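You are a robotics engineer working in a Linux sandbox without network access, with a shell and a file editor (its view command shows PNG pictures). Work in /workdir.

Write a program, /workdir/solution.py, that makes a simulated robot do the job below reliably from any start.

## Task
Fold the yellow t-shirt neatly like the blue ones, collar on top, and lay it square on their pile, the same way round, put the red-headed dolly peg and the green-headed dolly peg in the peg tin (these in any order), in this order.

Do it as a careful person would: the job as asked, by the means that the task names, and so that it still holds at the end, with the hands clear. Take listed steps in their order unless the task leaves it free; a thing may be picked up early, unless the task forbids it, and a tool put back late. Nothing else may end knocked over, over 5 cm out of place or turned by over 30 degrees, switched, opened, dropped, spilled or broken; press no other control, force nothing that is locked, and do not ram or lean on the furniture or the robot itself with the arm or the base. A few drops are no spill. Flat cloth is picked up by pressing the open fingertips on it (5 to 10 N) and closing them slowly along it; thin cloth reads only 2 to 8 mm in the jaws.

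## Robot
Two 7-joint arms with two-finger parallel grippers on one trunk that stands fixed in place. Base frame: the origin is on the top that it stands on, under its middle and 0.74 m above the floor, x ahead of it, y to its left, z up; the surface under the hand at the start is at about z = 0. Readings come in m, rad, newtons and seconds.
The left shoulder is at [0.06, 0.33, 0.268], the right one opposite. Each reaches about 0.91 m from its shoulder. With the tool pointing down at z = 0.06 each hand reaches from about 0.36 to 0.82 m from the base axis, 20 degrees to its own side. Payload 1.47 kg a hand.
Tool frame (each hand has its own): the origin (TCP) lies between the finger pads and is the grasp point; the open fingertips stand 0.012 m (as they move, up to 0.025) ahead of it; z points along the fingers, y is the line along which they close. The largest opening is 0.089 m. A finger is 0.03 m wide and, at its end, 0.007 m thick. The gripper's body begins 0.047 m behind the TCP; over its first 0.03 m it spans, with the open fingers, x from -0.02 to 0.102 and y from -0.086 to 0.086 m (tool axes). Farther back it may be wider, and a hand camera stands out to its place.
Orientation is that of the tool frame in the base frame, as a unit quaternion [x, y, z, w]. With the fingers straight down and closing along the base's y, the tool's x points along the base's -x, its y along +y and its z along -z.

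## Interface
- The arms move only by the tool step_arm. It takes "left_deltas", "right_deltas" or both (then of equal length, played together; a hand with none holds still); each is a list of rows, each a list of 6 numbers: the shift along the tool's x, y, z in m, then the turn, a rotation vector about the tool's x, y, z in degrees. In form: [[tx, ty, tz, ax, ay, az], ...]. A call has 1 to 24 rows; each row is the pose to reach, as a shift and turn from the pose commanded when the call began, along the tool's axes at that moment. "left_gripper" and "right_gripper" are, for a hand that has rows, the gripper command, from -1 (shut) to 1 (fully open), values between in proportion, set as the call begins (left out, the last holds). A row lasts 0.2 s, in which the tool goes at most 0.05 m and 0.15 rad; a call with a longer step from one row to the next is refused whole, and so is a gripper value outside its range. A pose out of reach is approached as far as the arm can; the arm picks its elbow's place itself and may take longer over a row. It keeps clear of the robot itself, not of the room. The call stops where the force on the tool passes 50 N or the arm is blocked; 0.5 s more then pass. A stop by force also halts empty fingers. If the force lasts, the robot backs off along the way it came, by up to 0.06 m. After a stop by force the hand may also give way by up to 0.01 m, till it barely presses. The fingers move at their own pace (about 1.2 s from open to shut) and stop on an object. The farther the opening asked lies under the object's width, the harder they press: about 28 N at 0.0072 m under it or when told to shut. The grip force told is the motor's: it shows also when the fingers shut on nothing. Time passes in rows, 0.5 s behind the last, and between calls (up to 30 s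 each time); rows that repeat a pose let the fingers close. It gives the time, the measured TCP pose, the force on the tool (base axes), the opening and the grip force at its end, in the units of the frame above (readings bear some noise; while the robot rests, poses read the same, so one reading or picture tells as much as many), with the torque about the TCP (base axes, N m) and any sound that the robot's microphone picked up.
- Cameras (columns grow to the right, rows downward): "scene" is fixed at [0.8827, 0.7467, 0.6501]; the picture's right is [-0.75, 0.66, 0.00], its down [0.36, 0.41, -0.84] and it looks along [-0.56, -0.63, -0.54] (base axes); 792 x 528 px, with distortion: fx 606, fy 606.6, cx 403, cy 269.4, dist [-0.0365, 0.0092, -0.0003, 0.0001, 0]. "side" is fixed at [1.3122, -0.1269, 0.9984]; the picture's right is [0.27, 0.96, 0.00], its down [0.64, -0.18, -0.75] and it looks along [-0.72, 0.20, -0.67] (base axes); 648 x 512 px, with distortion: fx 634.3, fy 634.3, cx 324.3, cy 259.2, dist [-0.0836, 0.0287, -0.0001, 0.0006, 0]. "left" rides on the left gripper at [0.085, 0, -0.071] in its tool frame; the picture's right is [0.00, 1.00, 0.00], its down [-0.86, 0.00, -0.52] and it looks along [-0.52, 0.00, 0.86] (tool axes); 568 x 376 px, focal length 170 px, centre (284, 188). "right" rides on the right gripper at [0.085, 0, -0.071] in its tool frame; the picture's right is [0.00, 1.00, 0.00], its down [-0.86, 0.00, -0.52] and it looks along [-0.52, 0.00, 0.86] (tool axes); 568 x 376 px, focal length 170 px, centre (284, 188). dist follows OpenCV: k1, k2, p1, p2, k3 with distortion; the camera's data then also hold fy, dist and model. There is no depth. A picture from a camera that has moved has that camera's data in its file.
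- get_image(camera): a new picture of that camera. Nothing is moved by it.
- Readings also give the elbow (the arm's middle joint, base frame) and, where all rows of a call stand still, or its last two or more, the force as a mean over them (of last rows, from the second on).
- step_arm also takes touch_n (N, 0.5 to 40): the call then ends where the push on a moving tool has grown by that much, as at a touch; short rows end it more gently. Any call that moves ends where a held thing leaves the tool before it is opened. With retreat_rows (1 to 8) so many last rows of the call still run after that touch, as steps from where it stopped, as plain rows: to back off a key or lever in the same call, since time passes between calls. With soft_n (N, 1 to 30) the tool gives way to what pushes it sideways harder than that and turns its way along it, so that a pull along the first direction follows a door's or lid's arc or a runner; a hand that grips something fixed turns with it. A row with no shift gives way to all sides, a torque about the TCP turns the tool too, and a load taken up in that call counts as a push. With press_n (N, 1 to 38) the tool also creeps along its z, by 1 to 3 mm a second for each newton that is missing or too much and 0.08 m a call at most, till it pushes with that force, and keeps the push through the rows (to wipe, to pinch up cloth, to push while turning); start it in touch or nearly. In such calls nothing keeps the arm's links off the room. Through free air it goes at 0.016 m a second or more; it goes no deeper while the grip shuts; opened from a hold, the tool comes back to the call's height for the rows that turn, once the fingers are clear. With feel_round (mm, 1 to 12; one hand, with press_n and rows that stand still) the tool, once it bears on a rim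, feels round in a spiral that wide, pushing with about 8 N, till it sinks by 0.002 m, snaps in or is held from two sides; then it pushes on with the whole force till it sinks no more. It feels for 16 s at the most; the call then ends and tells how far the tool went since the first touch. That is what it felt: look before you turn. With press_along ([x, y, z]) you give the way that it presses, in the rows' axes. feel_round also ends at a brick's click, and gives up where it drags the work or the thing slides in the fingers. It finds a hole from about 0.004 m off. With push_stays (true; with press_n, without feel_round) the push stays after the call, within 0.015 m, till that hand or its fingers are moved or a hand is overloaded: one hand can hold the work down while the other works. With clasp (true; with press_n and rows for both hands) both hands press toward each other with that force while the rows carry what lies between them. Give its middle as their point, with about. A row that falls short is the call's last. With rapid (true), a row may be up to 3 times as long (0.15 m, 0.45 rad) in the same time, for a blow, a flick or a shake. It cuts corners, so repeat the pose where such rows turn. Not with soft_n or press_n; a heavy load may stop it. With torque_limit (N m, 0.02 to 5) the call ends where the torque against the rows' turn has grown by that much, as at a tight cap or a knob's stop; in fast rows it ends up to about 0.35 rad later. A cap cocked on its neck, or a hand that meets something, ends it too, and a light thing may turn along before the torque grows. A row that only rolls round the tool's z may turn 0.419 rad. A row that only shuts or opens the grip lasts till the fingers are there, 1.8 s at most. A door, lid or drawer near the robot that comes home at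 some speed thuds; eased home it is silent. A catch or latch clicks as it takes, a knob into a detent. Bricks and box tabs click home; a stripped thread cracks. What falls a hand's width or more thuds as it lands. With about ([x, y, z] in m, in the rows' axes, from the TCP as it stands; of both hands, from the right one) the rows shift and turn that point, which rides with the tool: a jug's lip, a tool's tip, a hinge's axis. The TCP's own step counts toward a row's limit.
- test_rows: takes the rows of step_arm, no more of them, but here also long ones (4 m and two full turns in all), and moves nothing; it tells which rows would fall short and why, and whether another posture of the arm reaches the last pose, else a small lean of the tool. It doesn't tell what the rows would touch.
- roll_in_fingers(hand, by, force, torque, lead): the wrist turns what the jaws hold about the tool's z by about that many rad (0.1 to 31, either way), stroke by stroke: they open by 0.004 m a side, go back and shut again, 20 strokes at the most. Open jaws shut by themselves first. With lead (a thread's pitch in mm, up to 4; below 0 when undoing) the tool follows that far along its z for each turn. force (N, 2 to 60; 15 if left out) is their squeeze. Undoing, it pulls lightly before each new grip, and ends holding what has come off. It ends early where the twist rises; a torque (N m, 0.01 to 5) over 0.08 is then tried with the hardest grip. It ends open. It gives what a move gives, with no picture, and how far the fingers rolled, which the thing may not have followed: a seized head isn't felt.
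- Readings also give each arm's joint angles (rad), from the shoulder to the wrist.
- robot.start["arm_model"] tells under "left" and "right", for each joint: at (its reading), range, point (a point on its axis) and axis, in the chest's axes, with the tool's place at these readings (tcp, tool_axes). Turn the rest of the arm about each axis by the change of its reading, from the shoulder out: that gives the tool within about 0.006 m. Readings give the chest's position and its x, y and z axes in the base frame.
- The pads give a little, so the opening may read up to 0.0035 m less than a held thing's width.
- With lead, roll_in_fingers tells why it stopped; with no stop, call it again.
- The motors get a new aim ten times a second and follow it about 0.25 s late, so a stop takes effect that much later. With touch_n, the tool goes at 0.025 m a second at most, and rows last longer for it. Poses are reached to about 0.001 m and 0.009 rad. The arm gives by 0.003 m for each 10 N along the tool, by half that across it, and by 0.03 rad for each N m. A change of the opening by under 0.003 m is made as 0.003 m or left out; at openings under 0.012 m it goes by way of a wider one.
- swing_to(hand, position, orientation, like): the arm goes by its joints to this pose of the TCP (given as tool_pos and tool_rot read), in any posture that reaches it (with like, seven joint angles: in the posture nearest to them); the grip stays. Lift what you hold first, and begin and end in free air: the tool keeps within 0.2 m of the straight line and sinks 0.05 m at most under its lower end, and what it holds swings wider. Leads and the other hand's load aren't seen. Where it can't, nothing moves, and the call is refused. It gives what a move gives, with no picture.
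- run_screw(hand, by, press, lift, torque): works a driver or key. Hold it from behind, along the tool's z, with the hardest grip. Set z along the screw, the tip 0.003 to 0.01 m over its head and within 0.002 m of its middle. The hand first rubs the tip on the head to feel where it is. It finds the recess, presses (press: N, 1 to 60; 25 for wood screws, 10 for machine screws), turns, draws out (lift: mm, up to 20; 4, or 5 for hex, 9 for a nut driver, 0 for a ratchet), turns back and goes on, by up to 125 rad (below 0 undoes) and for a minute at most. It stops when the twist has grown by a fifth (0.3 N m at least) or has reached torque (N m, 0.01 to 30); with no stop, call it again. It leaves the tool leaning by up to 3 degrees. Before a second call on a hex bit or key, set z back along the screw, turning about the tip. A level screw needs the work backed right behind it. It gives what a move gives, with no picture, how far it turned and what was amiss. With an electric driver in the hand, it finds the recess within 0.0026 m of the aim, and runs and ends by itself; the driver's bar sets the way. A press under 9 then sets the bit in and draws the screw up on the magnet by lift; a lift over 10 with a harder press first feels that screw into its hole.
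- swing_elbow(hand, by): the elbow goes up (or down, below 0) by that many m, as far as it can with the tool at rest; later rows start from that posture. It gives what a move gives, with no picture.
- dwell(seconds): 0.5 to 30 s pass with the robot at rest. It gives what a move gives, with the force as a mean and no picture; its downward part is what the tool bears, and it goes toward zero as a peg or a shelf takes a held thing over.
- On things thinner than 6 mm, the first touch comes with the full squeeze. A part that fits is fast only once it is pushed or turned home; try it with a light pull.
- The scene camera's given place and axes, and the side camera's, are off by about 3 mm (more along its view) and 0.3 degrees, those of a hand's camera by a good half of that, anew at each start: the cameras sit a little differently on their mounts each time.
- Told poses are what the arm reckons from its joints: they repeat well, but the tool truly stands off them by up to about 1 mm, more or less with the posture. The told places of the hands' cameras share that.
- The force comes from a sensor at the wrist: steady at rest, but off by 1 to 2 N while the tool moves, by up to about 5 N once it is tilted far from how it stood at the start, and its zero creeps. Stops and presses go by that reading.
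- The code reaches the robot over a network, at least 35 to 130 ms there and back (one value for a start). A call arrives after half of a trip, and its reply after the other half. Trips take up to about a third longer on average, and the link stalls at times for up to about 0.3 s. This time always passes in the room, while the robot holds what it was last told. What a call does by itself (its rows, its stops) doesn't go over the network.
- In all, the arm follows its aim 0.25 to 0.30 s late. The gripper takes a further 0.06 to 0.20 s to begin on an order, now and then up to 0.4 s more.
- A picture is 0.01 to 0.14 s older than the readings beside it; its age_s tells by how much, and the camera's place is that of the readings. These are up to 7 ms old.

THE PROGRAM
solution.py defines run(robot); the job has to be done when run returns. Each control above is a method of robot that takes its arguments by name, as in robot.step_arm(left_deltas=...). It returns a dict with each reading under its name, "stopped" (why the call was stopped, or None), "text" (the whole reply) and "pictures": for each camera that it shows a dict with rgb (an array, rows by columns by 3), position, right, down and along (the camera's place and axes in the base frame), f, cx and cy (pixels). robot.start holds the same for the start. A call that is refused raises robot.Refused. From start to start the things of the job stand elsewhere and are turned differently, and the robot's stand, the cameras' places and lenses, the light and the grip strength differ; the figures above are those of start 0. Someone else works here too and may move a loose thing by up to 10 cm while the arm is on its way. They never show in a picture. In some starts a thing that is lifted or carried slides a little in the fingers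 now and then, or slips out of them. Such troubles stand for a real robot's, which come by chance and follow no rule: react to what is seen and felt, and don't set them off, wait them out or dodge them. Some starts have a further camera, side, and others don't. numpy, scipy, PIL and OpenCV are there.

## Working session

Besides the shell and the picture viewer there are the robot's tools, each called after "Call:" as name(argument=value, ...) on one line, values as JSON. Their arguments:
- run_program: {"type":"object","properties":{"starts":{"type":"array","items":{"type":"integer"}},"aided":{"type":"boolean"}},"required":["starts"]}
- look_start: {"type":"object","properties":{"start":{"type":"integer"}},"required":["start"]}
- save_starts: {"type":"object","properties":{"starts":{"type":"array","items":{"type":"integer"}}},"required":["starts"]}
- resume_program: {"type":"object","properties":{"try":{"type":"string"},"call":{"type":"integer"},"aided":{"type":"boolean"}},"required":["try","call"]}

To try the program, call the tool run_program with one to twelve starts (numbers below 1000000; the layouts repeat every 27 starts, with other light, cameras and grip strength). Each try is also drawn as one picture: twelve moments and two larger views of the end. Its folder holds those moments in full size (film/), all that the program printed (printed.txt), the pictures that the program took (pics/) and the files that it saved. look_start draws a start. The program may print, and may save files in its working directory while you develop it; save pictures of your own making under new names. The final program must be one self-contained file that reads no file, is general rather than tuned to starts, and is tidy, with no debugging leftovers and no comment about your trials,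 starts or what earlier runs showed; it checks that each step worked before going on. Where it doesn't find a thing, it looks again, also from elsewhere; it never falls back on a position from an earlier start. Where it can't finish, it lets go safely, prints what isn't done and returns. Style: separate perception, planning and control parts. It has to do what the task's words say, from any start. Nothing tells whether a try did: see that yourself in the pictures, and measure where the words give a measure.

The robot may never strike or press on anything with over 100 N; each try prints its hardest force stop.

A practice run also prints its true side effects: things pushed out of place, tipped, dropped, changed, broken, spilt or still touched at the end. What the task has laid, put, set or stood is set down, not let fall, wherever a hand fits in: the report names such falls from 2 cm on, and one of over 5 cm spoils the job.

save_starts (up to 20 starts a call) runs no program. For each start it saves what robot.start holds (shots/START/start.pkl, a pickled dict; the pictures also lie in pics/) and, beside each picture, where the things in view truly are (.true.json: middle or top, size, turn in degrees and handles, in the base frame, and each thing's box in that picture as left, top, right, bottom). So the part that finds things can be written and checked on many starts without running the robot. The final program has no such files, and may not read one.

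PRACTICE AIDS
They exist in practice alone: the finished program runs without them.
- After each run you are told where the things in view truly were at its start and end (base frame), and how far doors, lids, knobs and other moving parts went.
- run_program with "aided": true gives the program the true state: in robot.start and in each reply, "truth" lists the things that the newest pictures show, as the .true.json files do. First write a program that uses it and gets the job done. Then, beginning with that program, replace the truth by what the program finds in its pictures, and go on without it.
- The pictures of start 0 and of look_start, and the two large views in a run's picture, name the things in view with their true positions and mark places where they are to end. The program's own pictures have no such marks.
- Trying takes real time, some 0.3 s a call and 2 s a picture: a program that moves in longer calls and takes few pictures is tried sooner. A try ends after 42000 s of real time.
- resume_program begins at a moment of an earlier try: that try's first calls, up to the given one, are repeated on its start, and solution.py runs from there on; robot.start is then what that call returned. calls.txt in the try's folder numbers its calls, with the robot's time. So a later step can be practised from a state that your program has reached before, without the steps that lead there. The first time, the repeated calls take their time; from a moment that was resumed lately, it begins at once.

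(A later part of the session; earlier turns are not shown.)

```bash
cd /workdir; cat src/3_planning.py src/4_control.py
```

```text
# ======================================================================================= planning
# Heights here are those of the fingertips. A way maps each hand that moves to its list of poses.

NARROW, MEDIUM, WIDE = 0.03, 0.035, 0.04  # openings for pinching cloth
PEG_OPENING = 0.028
PINCH_HEIGHT = 0.006
PEG_CARRY_HEIGHT = TIN_RIM + 0.022
GRIP_SPAN = 0.14  # between the hands on the shoulders


def finger_axis(lean):
    tip = np.radians(np.hypot(*lean))
    return np.append(np.radians(lean) * np.sinc(tip / np.pi), -np.cos(tip))


def tips_at(xy, z, yaw, lean=(0, 0)):
    """The pose that puts the fingertips at a place."""
    return pose(xy, z, yaw, lean) - np.append(FINGERTIP * finger_axis(lean), [0, 0, 0])


def tips_of(tool):
    return tool[:3] + FINGERTIP * finger_axis(tool[4:])


def strain(hand, tool):
    """How far the wrist would lie outside the range that the arm covers well; 0 within it."""
    fingers = finger_axis(tool[4:])
    flange = tool[:3] - 0.247 * fingers - SHOULDER[hand]
    outward = flange * [1, 1, 0]
    span = np.linalg.norm(flange - 0.076 * unit(outward - (outward @ fingers) * fingers))
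    return max(span - 0.638, 0.148 - span, 0.165 - np.linalg.norm(outward), 0.0)


def easiest(hand, options):
    """The first of the poses that is within reach, or else the one that is nearest to it."""
    tried = []
    for tool in options:
        tried.append(tool)
        if strain(hand, tool) == 0:
            return tool
    return min(tried, key=lambda tool: strain(hand, tool))


def reaching(hand, xy, z, yaw, lean=(0, 0)):
    """Fingertips at a place, leaned from or toward the shoulder as far as the arm's reach asks for."""
    outward = direction(bearing(hand, xy))
    radial = np.dot(lean, outward)
    sideways = lean - radial * outward
    is_far = np.linalg.norm(xy - SHOULDER[hand][:2]) > 0.45
    leans = np.arange(radial, 66, 1.5) if is_far else np.arange(radial, -36, -1.5)
    fade = 15 if is_far else np.inf
    return easiest(hand, (tips_at(xy, z, yaw, tip * outward + sideways * max(0, 1 - abs(tip - radial) / fade))
                          for tip in leans))


def pinching(hand, xy, yaw, tip=0, surface=0.0):
    """A pose just over flat cloth. It only tips about the line of closing, so that both fingers bear."""
    tips = sorted(range(-25, 23), key=lambda other: abs(other - tip))
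    return easiest(hand, (tips_at(xy, surface + PINCH_HEIGHT + 0.015 * abs(np.sin(np.radians(tip))), yaw,
                                  tip * direction(yaw)) for tip in tips))


def raised(hand, tool, rise):
    """The pose lifted, and drawn in toward the shoulder if it would get out of reach."""
    lifted = shifted(tool, z=rise)
    return shifted(lifted, min(0, strain(hand, tool) - strain(hand, lifted)) * direction(bearing(hand, tool)))


def usable_yaw(hand, xy, yaw):
    """The nearest yaw that keeps the wrist's last joint off its stop."""
    return bearing(hand, xy) + np.clip((yaw - bearing(hand, xy)) % 360, 20, 340)


def overhead(hand, xy, wide=False):
    """A pose from which the hand's camera looks down on a place."""
    return reaching(hand, xy - 0.03 * AHEAD, 0.335 if wide else 0.25, 180, (15 if wide else 22, 0))


def aside(hand, others):
    """A waiting pose that leaves the other hand room for its poses."""
    side = 1 if hand == 'left' else -1
    y = side * max([0.05 * side + 0.25] + [side * tool[1] + 0.3 for tool in others])
    return pose((0.35, y), 0.27, 180)


def as_way(moments):
    """Turns a list of simultaneous poses into a way."""
    return {hand: [moment[hand] for moment in moments] for hand in moments[0]}


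def plan_hem_place(table_end, obstacles):
    """Where the middle of the hem goes so that the flat shirt is clear of things and well within reach."""
    def merit(hem):
        body = Box(hem - SHIRT_LENGTH / 2 * AHEAD, AHEAD, SHIRT_LENGTH, SHIRT_WIDTH)
        sleeves = Box(hem - [0.31, 0.012], AHEAD, 0.17, 0.455)  # with room for the hand on the basket's side
        clearance = min(box.distance(obstacles).min(initial=0.02) for box in (body, sleeves))
        grips = [pinching('right', hem - [0.335, 0.185], 180), pinching('left', hem - [0.025, 0.15], 180)]
        cramp = sum(strain(hand, grip) + 0.0003 * np.hypot(*grip[4:]) for hand, grip in zip(HANDS[::-1], grips))
        return clearance - cramp - max(0.0, hem[0] + 0.04 - table_end) - 0.05 * abs(hem[1] + 0.04)

    return max((np.array([x, y]) for x in (0.53, 0.545, 0.56) for y in np.arange(-0.12, 0.041, 0.01)), key=merit)


def plan_sleeve_grip(hand, tip, outward):
    """A pinch on a corner that sticks out of the heap, and the pose from which the hand slides in."""
    depth, turn, run_up = (0.038, 180, 0.05) if hand == 'left' else (VARIANT['depth'], VARIANT['turn'], 0.005)
    xy = tip - depth * outward
    grip = pinching(hand, xy, usable_yaw(hand, xy, heading(outward) + turn))
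    return grip, shifted(grip, run_up * outward, 0.014)


def is_cramped(grip, obstacles):
    """Whether the right hand lacks the room for a grip, so near to its shoulder, the trunk or the basket."""
    return (strain('right', grip) > 0 or np.linalg.norm(grip[:2]) < 0.15
            or np.linalg.norm(obstacles - grip[:2], axis=1).min(initial=1) < 0.085)


def side_by_side(x, y, z, span, yaws=(180, 180), lean=(0, 0)):
    return {hand: reaching(hand, np.array([x, y + side * span / 2]), z, yaw, lean)
            for hand, side, yaw in zip(HANDS, (1, -1), yaws)}


def plan_lay_by_sleeves(y, span, table_end, yaws):
    """Lowers the hanging shirt toward the robot, so that it lands on its front with the hem far."""
    back = max(0.0, 0.53 - table_end)
    profile = ((0.585, 0.305, 15, 0), (0.535, 0.245, 10, 0), (0.33, 0.075, 0, 0), (0.24, 0.045, 0, 0.06))
    return as_way([side_by_side(x - back, y, z, span - slack, yaws, (lean, 0)) for x, z, lean, slack in profile])


def plan_hem_grips(hem, inset):
    return {hand: pinching(hand, hem.at(-0.017, side * (hem.width / 2 - inset)), heading(hem.axis) + 180)
            for hand, side in zip(HANDS, (1, -1))}


def plan_lay_by_hem(hem, span):
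    """Lowers the shirt that hangs by its hem away from the robot, so that the collar lands near."""
    profile = ((0.43, 0.405), (0.39, 0.355), (0.09, 0.065), (0.02, 0.01))
    return as_way([side_by_side(hem[0] - back, hem[1], z, span) for back, z in profile])


def turn_over(start, end, low):
    """Share of the way, place and height along which a flap is turned over without being pulled."""
    radius = np.linalg.norm(end - start) / 2
    profile = ((0.2, 0.55, 0.004), (0.5, 0.87, 0.007), (0.8, 0.52, 0.014), (1, 0, 0.02), (1, 0, low))
    return [(share, start + share * (end - start), rise * radius + extra) for share, rise, extra in profile]


def plan_side_fold(cloth, body, side, half_width, table_end):
    """Grips on the sleeve and the hem of one side (1 is left), and the way that folds them in."""
    outward = side * left_of(body.axis)
    hem_inset = max(0.024, body.at(body.length / 2)[0] - table_end + 0.025)
    places = (0.1 - body.length / 2, body.length / 2 - hem_inset)
    grips, way = {}, {}
    for hand, along in zip(HANDS[::side], places):
        middle = body.at(along)
        grip = extent(cloth.points, middle, outward) - NARROW / 2 + 0.004
        flap = max(grip - NARROW / 2 - half_width, 0.012)
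        start, end = middle + grip * outward, middle + (half_width - flap + 0.016) * outward
        grips[hand] = pinching(hand, start, heading(body.axis) + 180)
        way[hand] = [tips_at(xy, z, grips[hand][3], grips[hand][4:]) for _, xy, z in turn_over(start, end, 0.016)]
    return grips, way


def plan_half_fold(cloth, body, length):
    """Grips on both shoulders, and the way that lays them over the hem for a packet of this length."""
    lanes = {hand: body.at(0, side * GRIP_SPAN / 2) for hand, side in zip(HANDS, (1, -1))}
    depth = np.mean([extent(cloth.points, lane, -body.axis) for lane in lanes.values()]) - MEDIUM / 2 + 0.003
    tail = body.length / 2 - depth + MEDIUM / 2
    end = 2 * length - body.length / 2 - tail + 0.01
    # The jaws lie along the slope of the shoulders; the hands lean alike, to keep clear of each other.
    yaws = {'left': heading(body.axis) + 250, 'right': heading(body.axis) + 110}
    grips = {'right': pinching('right', lanes['right'] - depth * body.axis, yaws['right'], 4)}
    grips['left'] = pinching('left', lanes['left'] - depth * body.axis, yaws['left'],
                             max(4, 2 - grips['right'][4:] @ direction(yaws['right'])))
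    way = {}
    for hand, side in zip(HANDS, (1, -1)):
        way[hand] = []
        for share, xy, z in turn_over(lanes[hand] - depth * body.axis, lanes[hand] + end * body.axis, 0.014):
            yaw = yaws[hand] + 40 * side * share
            tip = (1 - share) * grips[hand][4:] @ direction(yaws[hand]) + 6 * share
            way[hand].append(reaching(hand, xy, z, yaw, tip * direction(yaw) - 15 * max(0, 2 * share - 1) * body.axis))
    return grips, way


class Carry:
    """Takes the packet by its open end with both hands, lets it hang, turns it and lays it down again."""

    LAY = ((0, 0.225), (0.03, 0.185), (0.3, 0.15), (0.65, 0.09), (0.93, 0.03), (1, 0.015))

    def __init__(self, packet, under_length, target, surface):
        self.packet, self.target, self.surface = packet, target, surface
        self.start = heading(-packet.axis)
        self.turn = near_angle(heading(-target.axis) - self.start, 45)
        self.sense = 1 if self.turn > -45 else -1
        self.left_side = 1 if direction(self.start + self.turn / 2)[0] > 0 else -1
        self.hang = min(under_length - 0.008, packet.length - 0.034)
        self.high = 0.27 + 0.6 * surface

    def places(self, middle, collar):
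        """For each hand its place, yaw and tip. They lean apart, the one whose camera faces the other more so."""
        sides = zip(HANDS, (self.left_side, -self.left_side))
        return [(hand, middle + side * (GRIP_SPAN / 2 - 0.004) * direction(collar + 90), collar + 90 * self.sense,
                 -21 if side == self.sense else 12) for hand, side in sides]

    def pair(self, middle, z, collar):
        apart = 15 * abs(direction(collar)[1]) * min(1, z / 0.225)
        return {hand: reaching(hand, xy, z, yaw, tip * direction(yaw) + [0, apart if hand == 'right' else -apart])
                for hand, xy, yaw, tip in self.places(middle, collar)}

    def within_reach(self, middle, z, collar):
        """The pair at that place, or as much short of it along the packet as the arms' reach asks for."""
        for short in np.arange(0, 0.1, 0.004):
            poses = self.pair(middle + short * direction(collar), z, collar)
            if not any(strain(hand, tool) for hand, tool in poses.items()):
                break
        return poses

    def grips(self):
        middle = self.packet.at(self.packet.length / 2 - self.hang)
        return {hand: pinching(hand, xy, yaw, tip) for hand, xy, yaw, tip in self.places(middle, self.start)}

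    def lift(self):
        return as_way([self.pair(self.packet.at(self.packet.length / 2 - share * self.hang), z, self.start)
                       for share, z in ((0.86, 0.072), (0.5, 0.172), (0.28, self.high))])

    def cross(self):
        start = self.packet.at(self.packet.length / 2 - 0.28 * self.hang)
        end = self.target.at(self.target.length / 2 - 0.008)
        haste = 1.5 if np.linalg.norm(end - start) > 0.3 else 1
        return as_way([self.within_reach(start + share * (end - start), self.high,
                                         self.start + self.turn * min(1, haste * share))
                       for share in np.linspace(0, 1, 7)[1:]])

    def lay(self):
        start = self.target.length / 2 - 0.008
        return as_way([self.within_reach(self.target.at(start - share * (self.hang - 0.014)), self.surface + z,
                                         self.start + self.turn) for share, z in self.LAY])


def misfit(packet, pile):
    """How far the packet's corners lie from where they should at the worst, and the shift that centres it."""
    corners = np.array([packet.at(end * packet.length / 2, side * packet.width / 2)
                        for end in (1, -1) for side in (1, -1)])
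    beyond = np.abs(pile.local(corners)) - [pile.length / 2, pile.width / 2]
    return np.abs(beyond + 0.004).max(), pile.centre - packet.centre


def plan_tug(cloth, packet, shift):
    """A pinch on the edge that leads when the packet on the pile is shifted, and the way that pulls it."""
    edges = (packet.axis, -packet.axis, left_of(packet.axis), -left_of(packet.axis))
    outward = max(edges, key=lambda edge: edge @ shift)
    xy = packet.centre + (extent(cloth.points, packet.centre, outward) - NARROW / 2) * outward
    grip = pinching('left', xy, near_angle(heading(outward) + 90, 135, 180), surface=PILE_TOP + 0.008)
    pull = shift - 0.004 * outward
    return {'left': grip}, {'left': [shifted(grip, z=0.008), shifted(grip, pull, 0.008), shifted(grip, pull, 0.003)]}


def over_peg(peg, z):
    """The left hand across a peg, its camera turned away from the pile."""
    xy = peg.at(0.003)
    return reaching('left', xy, z, near_angle(heading(peg.axis), max(115, bearing('left', xy) + 115), 180))


def crowds_pile(peg, pile):
    """Whether the hand, taking this peg, would brush a shirt that lies on the pile."""
    knuckles = np.array([peg.at(along, across) for along in (-0.018, 0.018) for across in (-0.05, 0, 0.05)])
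    return pile.distance(knuckles).min() < 0.006


def plan_peg_rest(free, clearance, hem, pile, tin):
    """A place on the bare table near the tin where a peg is in nobody's way, or None."""
    reach = np.linalg.norm(free - SHOULDER['left'][:2], axis=1)
    good = (clearance > 0.052) & (reach > 0.23) & (reach < 0.62) & (pile.distance(free) > 0.08)
    good &= np.abs(free[:, 1] - hem[1]) > 0.3
    if not good.any():
        return None
    return Box(free[good][tin.distance(free[good]).argmin()], left_of(AHEAD), PEG_LENGTH, PEG_WIDTH)


def plan_peg_bed(tin, taken, shift):
    """Where a peg goes in the tin: along it, beside the middle, away from a peg that lies there."""
    side = -np.sign(tin.local(taken[0])[1]) if taken else np.sign(left_of(tin.axis) @ (tin.centre - SHOULDER['left'][:2]))
    return Box(tin.at(shift, 0.011 * side), tin.axis, PEG_LENGTH, PEG_WIDTH)


# ======================================================================================== control

class Arms:
    """Moves both arms through poses and reports what they hold."""

    def __init__(self, robot):
        self.robot = robot
        self.state = robot.start

    def pose(self, hand):
        position = np.array(self.state[hand + '_tool_pos'])
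        rotation = Rotation.from_quat(self.state[hand + '_tool_rot'])
        fingers = rotation.apply([0, 0, 1])
        lean = direction(heading(fingers)) * np.degrees(np.arccos(np.clip(-fingers[2], -1, 1)))
        yaw = heading((lean_rotation(lean).inv() * rotation).apply([-1, 0, 0]))
        last_joint = np.degrees(self.state[hand + '_joint angles'][6]) * (1 if hand == 'left' else -1)
        return pose(position, position[2], near_angle(yaw, bearing(hand, position) + 180 + last_joint), lean)

    def width(self, hand):
        return self.state[hand + '_width']

    def push(self, hand):
        return self.state[hand + '_contact_force'][2]

    def holds_cloth(self, hand):
        return 0.001 < self.width(hand) < 0.018

    def holds_peg(self):
        return 0.009 < self.width('left') < 0.022

    def photo(self, hand):
        return self.robot.get_image(camera=hand)['pictures'][hand]

    def _step(self, rows, opening, **options):
        for hand, deltas in rows.items():
            options[hand + '_deltas'] = np.asarray(deltas, float).tolist()
            if opening is not None:
                options[hand + '_gripper'] = 2 * opening / FULL_OPENING - 1
        self.state = self.robot.step_arm(**options)
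        return self.state['stopped']

    def _deltas(self, hand, poses):
        """Rows from the commanded pose, which lies below the measured one while the hand presses."""
        start = self.pose(hand)
        if self.push(hand) > 3:
            start[2] -= 0.0004 * self.push(hand)
        back = orientation(start).inv()
        return [np.append(back.apply(tool[:3] - start[:3]), (back * orientation(tool)).as_rotvec(degrees=True))
                for tool in poses]

    def _rows(self, way, stride, turn):
        """Cuts a way into rows, equally many for all hands. Yaws go round the last joint's stop."""
        legs = {hand: [self.pose(hand)] + [pose(tool, tool[2], near_angle(tool[3], bearing(hand, tool) + 180), tool[4:])
                                           for tool in poses] for hand, poses in way.items()}
        rows = {hand: [] for hand in way}
        count = len(next(iter(way.values())))
        for leg, longest in enumerate(np.broadcast_to(stride, count)):
            moves = {hand: poses[leg + 1] - poses[leg] for hand, poses in legs.items()}
            parts = max(max(np.linalg.norm(move[:3]) / longest, 1.1 * np.radians(np.linalg.norm(move[3:])) / turn)
                        for move in moves.values())
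            shares = np.linspace(0, 1, max(1, int(np.ceil(parts))) + 1)[1:]
            for hand, move in moves.items():
                rows[hand] += [legs[hand][leg] + share * move for share in shares]
        return rows

    def move(self, way, stride=0.045, opening=None, **options):
        """Follows a way. Returns True if it ended early at a touch that was asked for."""
        way = {hand: poses if isinstance(poses, list) else [poses] for hand, poses in way.items()}
        turn = 0.4 if options.get('rapid') else 0.14
        while True:
            rows = self._rows(way, stride, turn)
            stopped = self._step({hand: self._deltas(hand, poses[:24]) for hand, poses in rows.items()},
                                 opening, **options)
            if stopped and 'touch_n' in options:
                return True
            if stopped:
                raise Trouble(stopped)
            # A call also ends at a row that falls short: go on with the rows after it.
            gaps = sum(np.linalg.norm((np.array(poses[:24]) - self.pose(hand)) * [1, 1, 1, 2e-3, 2e-3, 2e-3], axis=1)
                       for hand, poses in rows.items())
            done = len(gaps) if gaps[-1] < 0.012 * len(way) else gaps.argmin() + 2
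            way = {hand: poses[done:] for hand, poses in rows.items()}
            stride = np.max(stride)
            if not any(way.values()):
                break
        if gaps[-1] > 0.04:
            raise Trouble('a hand cannot reach its place')
        return False

    def travel(self, way, opening=None):
        self.move(way, 0.11, opening, rapid=True)

    def swing(self, hand, tool):
        """Goes to a pose in the arm's plain elbow-up posture."""
        side, turn = (1 if hand == 'left' else -1), bearing(hand, tool)
        like = [-side * np.radians(turn), -0.2, 0, 1.7, 0, 1.4, side * np.radians(near_angle(tool[3] - turn - 180, 0))]
        try:
            self.state = self.robot.swing_to(hand=hand, position=tool[:3].tolist(), like=[float(q) for q in like],
                                             orientation=orientation(tool).as_quat().tolist())
        except self.robot.Refused:
            self.move({hand: tool})

    def stay(self, hands, opening=None, **options):
        stopped = self._step({hand: np.zeros((3, 6)) for hand in hands}, opening, **options)
        if stopped:
            raise Trouble(stopped)

    def press(self, grips, opening, force, run_up=None):
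        """Comes down on the given poses and presses the fingertips on what lies there."""
        last = run_up or {hand: shifted(grip, z=0.03) for hand, grip in grips.items()}
        way = {hand: [raised(hand, last[hand], rise) for rise in (0.1, 0.04, 0)] + [grips[hand]] for hand in grips}
        self.move(way, [0.1, 0.06, 0.04, 0.025], opening, rapid=True)
        for _ in range(3):
            self.stay(grips, press_n=force)
            if all(self.push(hand) > force - 3 for hand in grips):
                return
        raise Trouble('the fingertips found nothing to press on')

    def pinch(self, grips, opening, run_up=None):
        self.press(grips, opening, 7, run_up)
        self.stay(grips, opening=0)
        self.check_cloth(grips)

    def check_cloth(self, hands):
        if not all(self.holds_cloth(hand) for hand in hands):
            raise Trouble('the cloth is not in the jaws')

    def carry_cloth(self, way, stride=0.045, **options):
        self.move(way, stride, **options)
        self.check_cloth(way)

    def release(self, hands, opening, sweep=(0, 0)):
        """Opens, strokes the cloth's end flat along the sweep, and rises."""
        shifts = [(0, 0)] * 3 + [(1 / 3, 0), (2 / 3, 0), (1, 0)] * bool(np.any(sweep)) + [(1, 0.03), (1, 0.06), (1, 0.09)]
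        rows = {hand: self._deltas(hand, [raised(hand, shifted(self.pose(hand), np.multiply(sweep, share)), rise)
                                          for share, rise in shifts]) for hand in hands}
        stopped = self._step(rows, opening)
        if stopped:
            raise Trouble(stopped)

    def let_go(self):
        """Sets down whatever is held, opens and rises."""
        holding = [hand for hand in HANDS if 0.001 < self.width(hand) < 0.024]
        if holding:
            down = {hand: shifted(self.pose(hand), z=0.015 - tips_of(self.pose(hand))[2]) for hand in holding}
            self.move({hand: shifted(tool, z=0.09) for hand, tool in down.items() if self.pose(hand)[2] > tool[2] + 0.09}
                      or {hand: self.pose(hand) for hand in holding})
            self.move(down, touch_n=4)
        self.release([hand for hand in HANDS if hand in holding or self.pose(hand)[2] < 0.15] or HANDS, MEDIUM)
```

```bash
cd /workdir; cat src/5_job.py
```

```text
# ============================================================================================ job

class Job:
    """The steps of the job. Each looks first, acts, and is checked by the next look."""

    def __init__(self, robot):
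        self.robot = robot
        self.arms = Arms(robot)
        self.table_end = self.obstacles = self.hem_place = self.pile = self.tin = None
        self.cloth = None  # as last seen; None once it has been touched
        self.cloth_place, self.cloth_is_wide = None, False
        self.hem_smoothed = False
        self.full_length = SHIRT_LENGTH
        self.under_length = None  # from the packet's fold to the hem hidden in it

    # ------------------------------------------------------------------------------------ looking

    def search(self, hand, find, what, first, wide=False):
        """Looks down on the first place, then on others, until find makes something of a picture."""
        others = [(0.45, 0.3), (0.3, 0.42), (0.55, 0.15), (0.35, 0.1)]
        for index, place in enumerate([first] + [np.array(other) * (1, 1 if hand == 'left' else -0.5) for other in others]):
            self.look_from({hand: overhead(hand, place, wide or index > 0)})
            found = find(self.arms.photo(hand))
            if found is not None:
                return found
        raise Trouble(f'{what} cannot be found')

    def look_from(self, views):
        """Brings hands to viewing poses; a hand that has none steps aside."""
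        goals = {hand: views.get(hand, aside(hand, views.values())) for hand in HANDS}
        way = {hand: goal for hand, goal in goals.items() if np.linalg.norm(self.arms.pose(hand)[:3] - goal[:3]) > 0.01}
        if way:
            self.arms.travel(way, None if self.arms.holds_peg() else FULL_OPENING)

    def survey(self):
        self.arms.swing('left', pose((0.36, 0.36), 0.36, 180, (20, 0)))
        self.arms.swing('right', pose((0.29, -0.1), 0.38, 180, (20, 0)))
        left, right = self.arms.photo('left'), self.arms.photo('right')
        self.table_end, self.obstacles = find_room(right)
        self.hem_place = plan_hem_place(self.table_end, self.obstacles)
        cloth = find_cloth(right, 0.02)
        self.cloth_place = self.hem_place - 0.2 * AHEAD if cloth is None else cloth.points.mean(axis=0)
        self.pile = find_pile(left) or self.search('left', find_pile, 'the pile', np.array([0.45, 0.48]))
        self.tin = find_tin(left) or self.search('left', find_tin, 'the tin', np.array([0.4, 0.25]))
        return find_free_table(left)

    def look_at_cloth(self):
        """The shirt as it lies now, seen from nearly straight above it."""
        for _ in range(3):
            if self.cloth is not None:
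                break
            on_pile = self.pile.distance(self.cloth_place) < 0.03
            height = PILE_TOP + 0.012 if on_pile else 0.005 if self.cloth_is_wide else 0.01
            cloth = self.search('left' if self.cloth_place[1] > 0.15 else 'right', lambda picture: find_cloth(picture, height),
                                'the yellow shirt', self.cloth_place, self.cloth_is_wide)
            low, high = cloth.points.min(axis=0), cloth.points.max(axis=0)
            is_wide = (high - low).max() > 0.33
            if np.linalg.norm((low + high) / 2 - self.cloth_place) < 0.09 and is_wide <= self.cloth_is_wide:
                self.cloth = cloth
            self.cloth_place, self.cloth_is_wide = (low + high) / 2, is_wide
        if self.cloth is None:
            raise Trouble('the yellow shirt cannot be seen whole')
        return self.cloth

    def look_at_pile(self):
        for _ in range(3):
            earlier, self.pile = self.pile, self.search('left', find_pile, 'the pile', self.pile.centre)
            if np.linalg.norm(self.pile.centre - earlier.centre) < 0.04:
                break

    # -------------------------------------------------------------------------------------- shirt

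    def achieve(self, is_done, act, tries=3):
        """Acts on the shirt until it is seen to be as wanted. Returns whether it is."""
        for _ in range(tries):
            cloth = self.look_at_cloth()
            if is_done(cloth):
                return True
            self.cloth = None
            try:
                if act(cloth) is False:
                    return False
            except (Trouble, self.robot.Refused) as trouble:
                print(f'A move on the shirt failed: {trouble}')
                self.arms.let_go()
        return is_done(self.look_at_cloth())

    def expect_cloth(self, place, is_wide):
        self.cloth_place, self.cloth_is_wide = place, is_wide

    def is_flat(self, cloth):
        body = find_body(cloth)
        return (body is not None and body.width > SHIRT_WIDTH - (0.05 if self.hem_smoothed else 0.025)
                and cloth.area > 0.85 * SHIRT_LENGTH * SHIRT_WIDTH and abs(heading(body.axis)) < 10
                and np.linalg.norm(body.at(body.length / 2) - self.hem_place) < 0.045)

    def spread(self, cloth):
        hem = find_hem(cloth)
        if hem is None or hem.width < 0.22 or cloth.area < 0.06:
            self.stretch_by_sleeves(cloth)
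        elif hem.width < SHIRT_WIDTH - 0.025 and not self.hem_smoothed:
            self.smooth_hem(hem)
        else:
            self.lay_by_hem(hem)

    def stretch_by_sleeves(self, cloth):
        """Takes the heap by the two corners that stick out of it, stretches it and lays it down."""
        arms, y = self.arms, self.hem_place[1]
        right_tip, left_tip = find_tips(cloth)
        plans = {'left': plan_sleeve_grip('left', *left_tip), 'right': plan_sleeve_grip('right', *right_tip)}
        if is_cramped(plans['right'][0], self.obstacles):
            self.drag_heap(*plans.pop('left'))
            plans['right'] = plan_sleeve_grip('right', *self.far_tip())
        arms.pinch({hand: grip for hand, (grip, _) in plans.items()}, VARIANT['opening'],
                   {hand: run_up for hand, (_, run_up) in plans.items()})
        self.expect_cloth(np.array([0.34, y]), True)
        self.hem_smoothed = False
        yaws = (270, 270 + VARIANT['turn'])
        lifted = {hand: reaching(hand, tips_of(arms.pose(hand))[:2], 0.145, arms.pose(hand)[3]) for hand in HANDS}
        arms.carry_cloth(as_way([lifted, side_by_side(0.42, y, 0.335, 0.36, yaws)]))
        span = self.stretch(side_by_side(0.42, y, 0.335, 0.52, yaws), 2.0)
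        arms.carry_cloth(plan_lay_by_sleeves(y, span, self.table_end, yaws))
        arms.release(HANDS, WIDE)

    def drag_heap(self, grip, run_up):
        """Pulls the heap into the open with the left hand, which keeps its hold."""
        self.look_from({'left': shifted(run_up, z=0.15)})
        self.arms.pinch({'left': grip}, WIDE, {'left': run_up})
        pull = np.array([0.45, self.hem_place[1] + 0.12]) - grip[:2]
        pull *= min(1, 0.16 / np.linalg.norm(pull))
        self.arms.carry_cloth({'left': shifted(grip, pull, 0.009)}, 0.03)
        self.cloth_place = self.cloth_place + 0.6 * pull

    def far_tip(self):
        """The corner of the heap that lies farthest from the left hand's hold."""
        held = self.arms.pose('left')[:2]
        self.arms.travel({'right': overhead('right', self.cloth_place + 0.1 * unit(self.cloth_place - held))})
        cloth = find_cloth(self.arms.photo('right'), 0.01)
        if cloth is None:
            raise Trouble('the heap is out of sight')
        return corner_at(cloth, cloth.points[np.linalg.norm(cloth.points - held, axis=1).argmax()])

    def stretch(self, apart, force):
        """Draws the hands apart until the cloth between them is taut. Returns a span just short of that."""
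        self.arms.carry_cloth(apart, 0.01, touch_n=force)
        return tips_of(self.arms.pose('left'))[1] - tips_of(self.arms.pose('right'))[1] - 0.008

    def smooth_hem(self, hem):
        """Strokes outward over both ends of the hem, to open a corner that is turned over."""
        self.hem_smoothed = True
        self.arms.press(plan_hem_grips(hem, 0.055), 0, 4)
        outward = {'left': left_of(hem.axis), 'right': -left_of(hem.axis)}
        self.arms.move({hand: [shifted(self.arms.pose(hand), stroke * outward[hand], rise)
                               for stroke, rise in ((0.005, 0.001), (0.06, 0.001), (0.085, 0.01), (0.09, 0.08))]
                        for hand in HANDS}, 0.02)

    def lay_by_hem(self, hem):
        """Hangs the shirt from the corners of its hem and lays it out flat, collar toward the robot."""
        arms, y, span = self.arms, self.hem_place[1], hem.width - NARROW
        arms.pinch(plan_hem_grips(hem, NARROW / 2), NARROW)
        self.expect_cloth(self.hem_place - SHIRT_LENGTH / 2 * AHEAD, True)
        arms.carry_cloth(as_way([side_by_side(hem.centre[0] - 0.14, y, 0.275, span - 0.01),
                                 side_by_side(0.25, y, 0.425, span - 0.01)]))
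        span = self.stretch(side_by_side(0.25, y, 0.425, span + 0.05), 1.5)
        arms.carry_cloth(plan_lay_by_hem(self.hem_place, span))
        arms.release(HANDS, NARROW)

    def fold_side(self, side):
        """Folds one side in, so that the strip left is centred on the collar and as wide as the pile."""
        width = self.pile.width - 0.003

        def half_width(cloth, body):
            other = np.median(side_reach(cloth, body, -side))
            return width / 2 if other > width / 2 + 0.03 else np.clip(width - other, width / 2 - 0.012, width / 2 + 0.012)

        def is_done(cloth):
            body = find_body(cloth)
            return body is not None and side_reach(cloth, body, side).max() < half_width(cloth, body) + 0.022

        def fold(cloth):
            body = find_body(cloth)
            if body is None:
                return False
            grips, way = plan_side_fold(cloth, body, side, half_width(cloth, body), self.table_end)
            self.arms.pinch(grips, NARROW)
            self.arms.carry_cloth(way, 0.03)
            self.arms.release(HANDS, MEDIUM)

        return self.achieve(is_done, fold)

    def fold_in_half(self, cloth):
        body = find_body(cloth)
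        if body is None:
            return False
        length = self.pile.length + 0.008
        grips, way = plan_half_fold(cloth, body, length)
        self.arms.pinch(grips, MEDIUM)
        self.expect_cloth(body.at(length / 2 + 0.02), False)
        self.full_length, self.under_length = body.length, None
        self.arms.carry_cloth(way, 0.04)
        self.arms.release(HANDS, NARROW, 0.045 * body.axis)

    def bring_to_pile(self, cloth):
        """One move of the packet: off the table's edge, a quarter turn on the table, or onto the pile."""
        packet = find_packet(cloth)
        if packet is None:
            return False
        if packet.at(-packet.length / 2 + 0.03)[0] > self.table_end:
            return self.slide_in(packet)
        if self.under_length is None:
            self.under_length = self.full_length - packet.length - 0.002
        self.look_at_pile()
        turn = near_angle(heading(self.pile.axis) - heading(packet.axis), 45)
        if abs(turn) > 115:
            place = np.array([0.36, self.hem_place[1]])
            target, surface = Box(place, np.sign(turn) * left_of(packet.axis), packet.length, packet.width), 0.0
        else:
            target, surface = Box(self.pile.centre, self.pile.axis, packet.length - 0.004, packet.width), PILE_TOP
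        carry = Carry(packet, self.under_length, target, surface)
        self.look_from({})
        self.arms.pinch(carry.grips(), WIDE)
        self.arms.carry_cloth(carry.lift(), 0.035)
        self.expect_cloth(target.centre, False)
        self.arms.carry_cloth(carry.cross(), 0.035)
        self.arms.carry_cloth(carry.lay(), 0.025)
        self.arms.release(HANDS, WIDE)

    def slide_in(self, packet):
        """Draws a packet that hangs over the table's far edge toward the robot by its fold."""
        pull = (packet.at(-packet.length / 2)[0] - self.table_end + 0.02) * packet.axis
        grips = {hand: pinching(hand, packet.at(packet.length / 2 - 0.03, side * GRIP_SPAN / 2), yaw, 8)
                 for hand, side, yaw in zip(HANDS, (-1, 1), (270, 90))}
        self.arms.press(grips, NARROW, 4)
        self.arms.move({hand: [shifted(self.arms.pose(hand), pull, -0.001), shifted(self.arms.pose(hand), pull, 0.09)]
                        for hand in HANDS}, 0.02)
        self.expect_cloth(packet.centre + pull, False)

    def is_on_pile(self, cloth):
        packet = find_packet(cloth)
        return packet is not None and self.pile.distance(packet.centre) < 0

    def is_centred(self, cloth):
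        packet = find_packet(cloth)
        if packet is None:
            return False
        worst, shift = misfit(packet, self.pile)
        return worst < 0.012 or np.linalg.norm(shift) < 0.009

    def tug(self, cloth):
        packet = find_packet(cloth)
        if packet is None:
            return False
        grips, way = plan_tug(cloth, packet, misfit(packet, self.pile)[1])
        self.arms.pinch(grips, NARROW)
        self.arms.carry_cloth(way, 0.012)
        self.arms.release(['left'], NARROW)

    def do_shirt(self):
        for _ in range(2):
            if (self.achieve(self.is_flat, self.spread, 7) and self.fold_side(-1) and self.fold_side(1)
                    and self.achieve(lambda cloth: find_packet(cloth) is not None, self.fold_in_half)
                    and self.achieve(self.is_on_pile, self.bring_to_pile, 6)):
                if not self.achieve(self.is_centred, self.tug):
                    print('The yellow shirt does not lie quite square on the pile.')
                return
        raise Trouble('it would not fold')

    # --------------------------------------------------------------------------------------- pegs

    def peg_lookout(self):
        return self.tin.centre + 0.08 * AHEAD

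    def pick_peg(self, peg, colour):
        """Takes a peg, after looking at it once more from right above."""
        arms = self.arms
        for _ in range(3):
            arms.travel({'left': over_peg(peg, 0.095)}, PEG_OPENING)
            earlier, peg = peg, find_peg(arms.photo('left'), colour, peg.centre)
            if peg is None:
                raise Trouble('it is no longer where it was seen')
            if np.linalg.norm(peg.centre - earlier.centre) < 0.015:
                break
        arms.move({'left': [over_peg(peg, 0.07), over_peg(peg, 0.034)]}, 0.03)
        arms.move({'left': over_peg(peg, -0.004)}, touch_n=4)
        if tips_of(arms.pose('left'))[2] > 0.019:
            raise Trouble('the fingers met something on the way down')
        arms.move({'left': shifted(arms.pose('left'), z=0.001)}, opening=0)
        self.carry_peg(peg)

    def carry_peg(self, bed):
        self.arms.move({'left': over_peg(bed, PEG_CARRY_HEIGHT)})
        if not self.arms.holds_peg():
            raise Trouble('it is not in the jaws')

    def set_peg_down(self, bed, floor):
        """Lowers the held peg until it touches. Lets go, and returns True, only if it went all the way down."""
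        arms = self.arms
        arms.move({'left': over_peg(bed, floor - 0.004)}, touch_n=3.5)
        if tips_of(arms.pose('left'))[2] > floor + 0.024:
            self.carry_peg(bed)
            return False
        arms.release(['left'], arms.width('left') + 0.009)
        return True

    def clear_pegs_from_pile(self, free, clearance):
        """Moves a peg aside that could not be taken later without brushing the folded shirt."""
        for colour in PEG_COLOURS:
            peg = find_peg(self.search('left', lambda picture: picture, 'a view', self.peg_lookout()), colour)
            rest = plan_peg_rest(free, clearance, self.hem_place, self.pile, self.tin)
            if peg is not None and rest is not None and crowds_pile(peg, self.pile):
                clearance = np.minimum(clearance, rest.distance(free))
                try:
                    self.pick_peg(peg, colour)
                    self.carry_peg(rest)
                    if not self.set_peg_down(rest, 0.0):
                        raise Trouble('something is in the way')
                except Trouble as trouble:
                    print(f'The {colour} peg could not be moved aside: {trouble}')
                    self.arms.let_go()

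    def look_into_tin(self):
        """Where the heads of the pegs in the tin lie, by colour."""
        def tin_and_heads(picture):
            tin = find_tin(picture)
            return tin and (tin, heads_in_tin(picture, tin))

        self.tin, heads = self.search('left', tin_and_heads, 'the tin', self.peg_lookout())
        return heads

    def tin_has_stayed(self):
        """A check from right above the tin, where the hand hides too much of it to find it afresh."""
        tin = find_tin(self.arms.photo('left'), self.tin)
        return tin is not None and np.linalg.norm(tin.centre - self.tin.centre) < 0.013

    def stow_peg(self, colour, heads):
        peg = self.search('left', lambda picture: find_peg(picture, colour), f'the {colour} peg', self.peg_lookout())
        self.pick_peg(peg, colour)
        # A peg that has slid in the jaws meets the rim with one end: it is tried again farther along the tin.
        for index, shift in enumerate((0, 0, 0.012, -0.012, 0.024, -0.024)):
            bed = plan_peg_bed(self.tin, [head for other, head in heads.items() if other != colour], shift)
            self.carry_peg(bed)
            if (index > 0 or self.tin_has_stayed()) and self.set_peg_down(bed, TIN_FLOOR):
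                return
            heads = self.look_into_tin()
        self.carry_peg(peg)
        raise Trouble('it does not go down into the tin')

    def do_pegs(self):
        tries = dict.fromkeys(PEG_COLOURS, 0)
        while True:
            heads = self.look_into_tin()
            missing = [colour for colour in PEG_COLOURS if colour not in heads]
            if not missing:
                return
            colour = min(missing, key=tries.get)
            if tries[colour] == 5:
                raise Trouble('not in the tin: the ' + ' and the '.join(missing) + ' peg')
            tries[colour] += 1
            try:
                self.stow_peg(colour, heads)
            except (Trouble, self.robot.Refused) as trouble:
                print(f'A try with the {colour} peg failed: {trouble}')
                self.arms.let_go()


def run(robot):
    job = Job(robot)
    undone = 'the yellow shirt is not folded on the pile, and the pegs are not in the tin'
    try:
        job.clear_pegs_from_pile(*job.survey())
        job.do_shirt()
        undone = 'the pegs are not both in the tin'
        job.do_pegs()
    except (Trouble, robot.Refused) as trouble:
        print(f'Not done: {undone} ({trouble}).')
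        try:
            job.arms.let_go()
        except (Trouble, robot.Refused) as trouble:
            print(f'The hands could not be cleared: {trouble}')
    else:
        print('Done: the yellow shirt lies folded on the pile, and both pegs are in the tin.')
```

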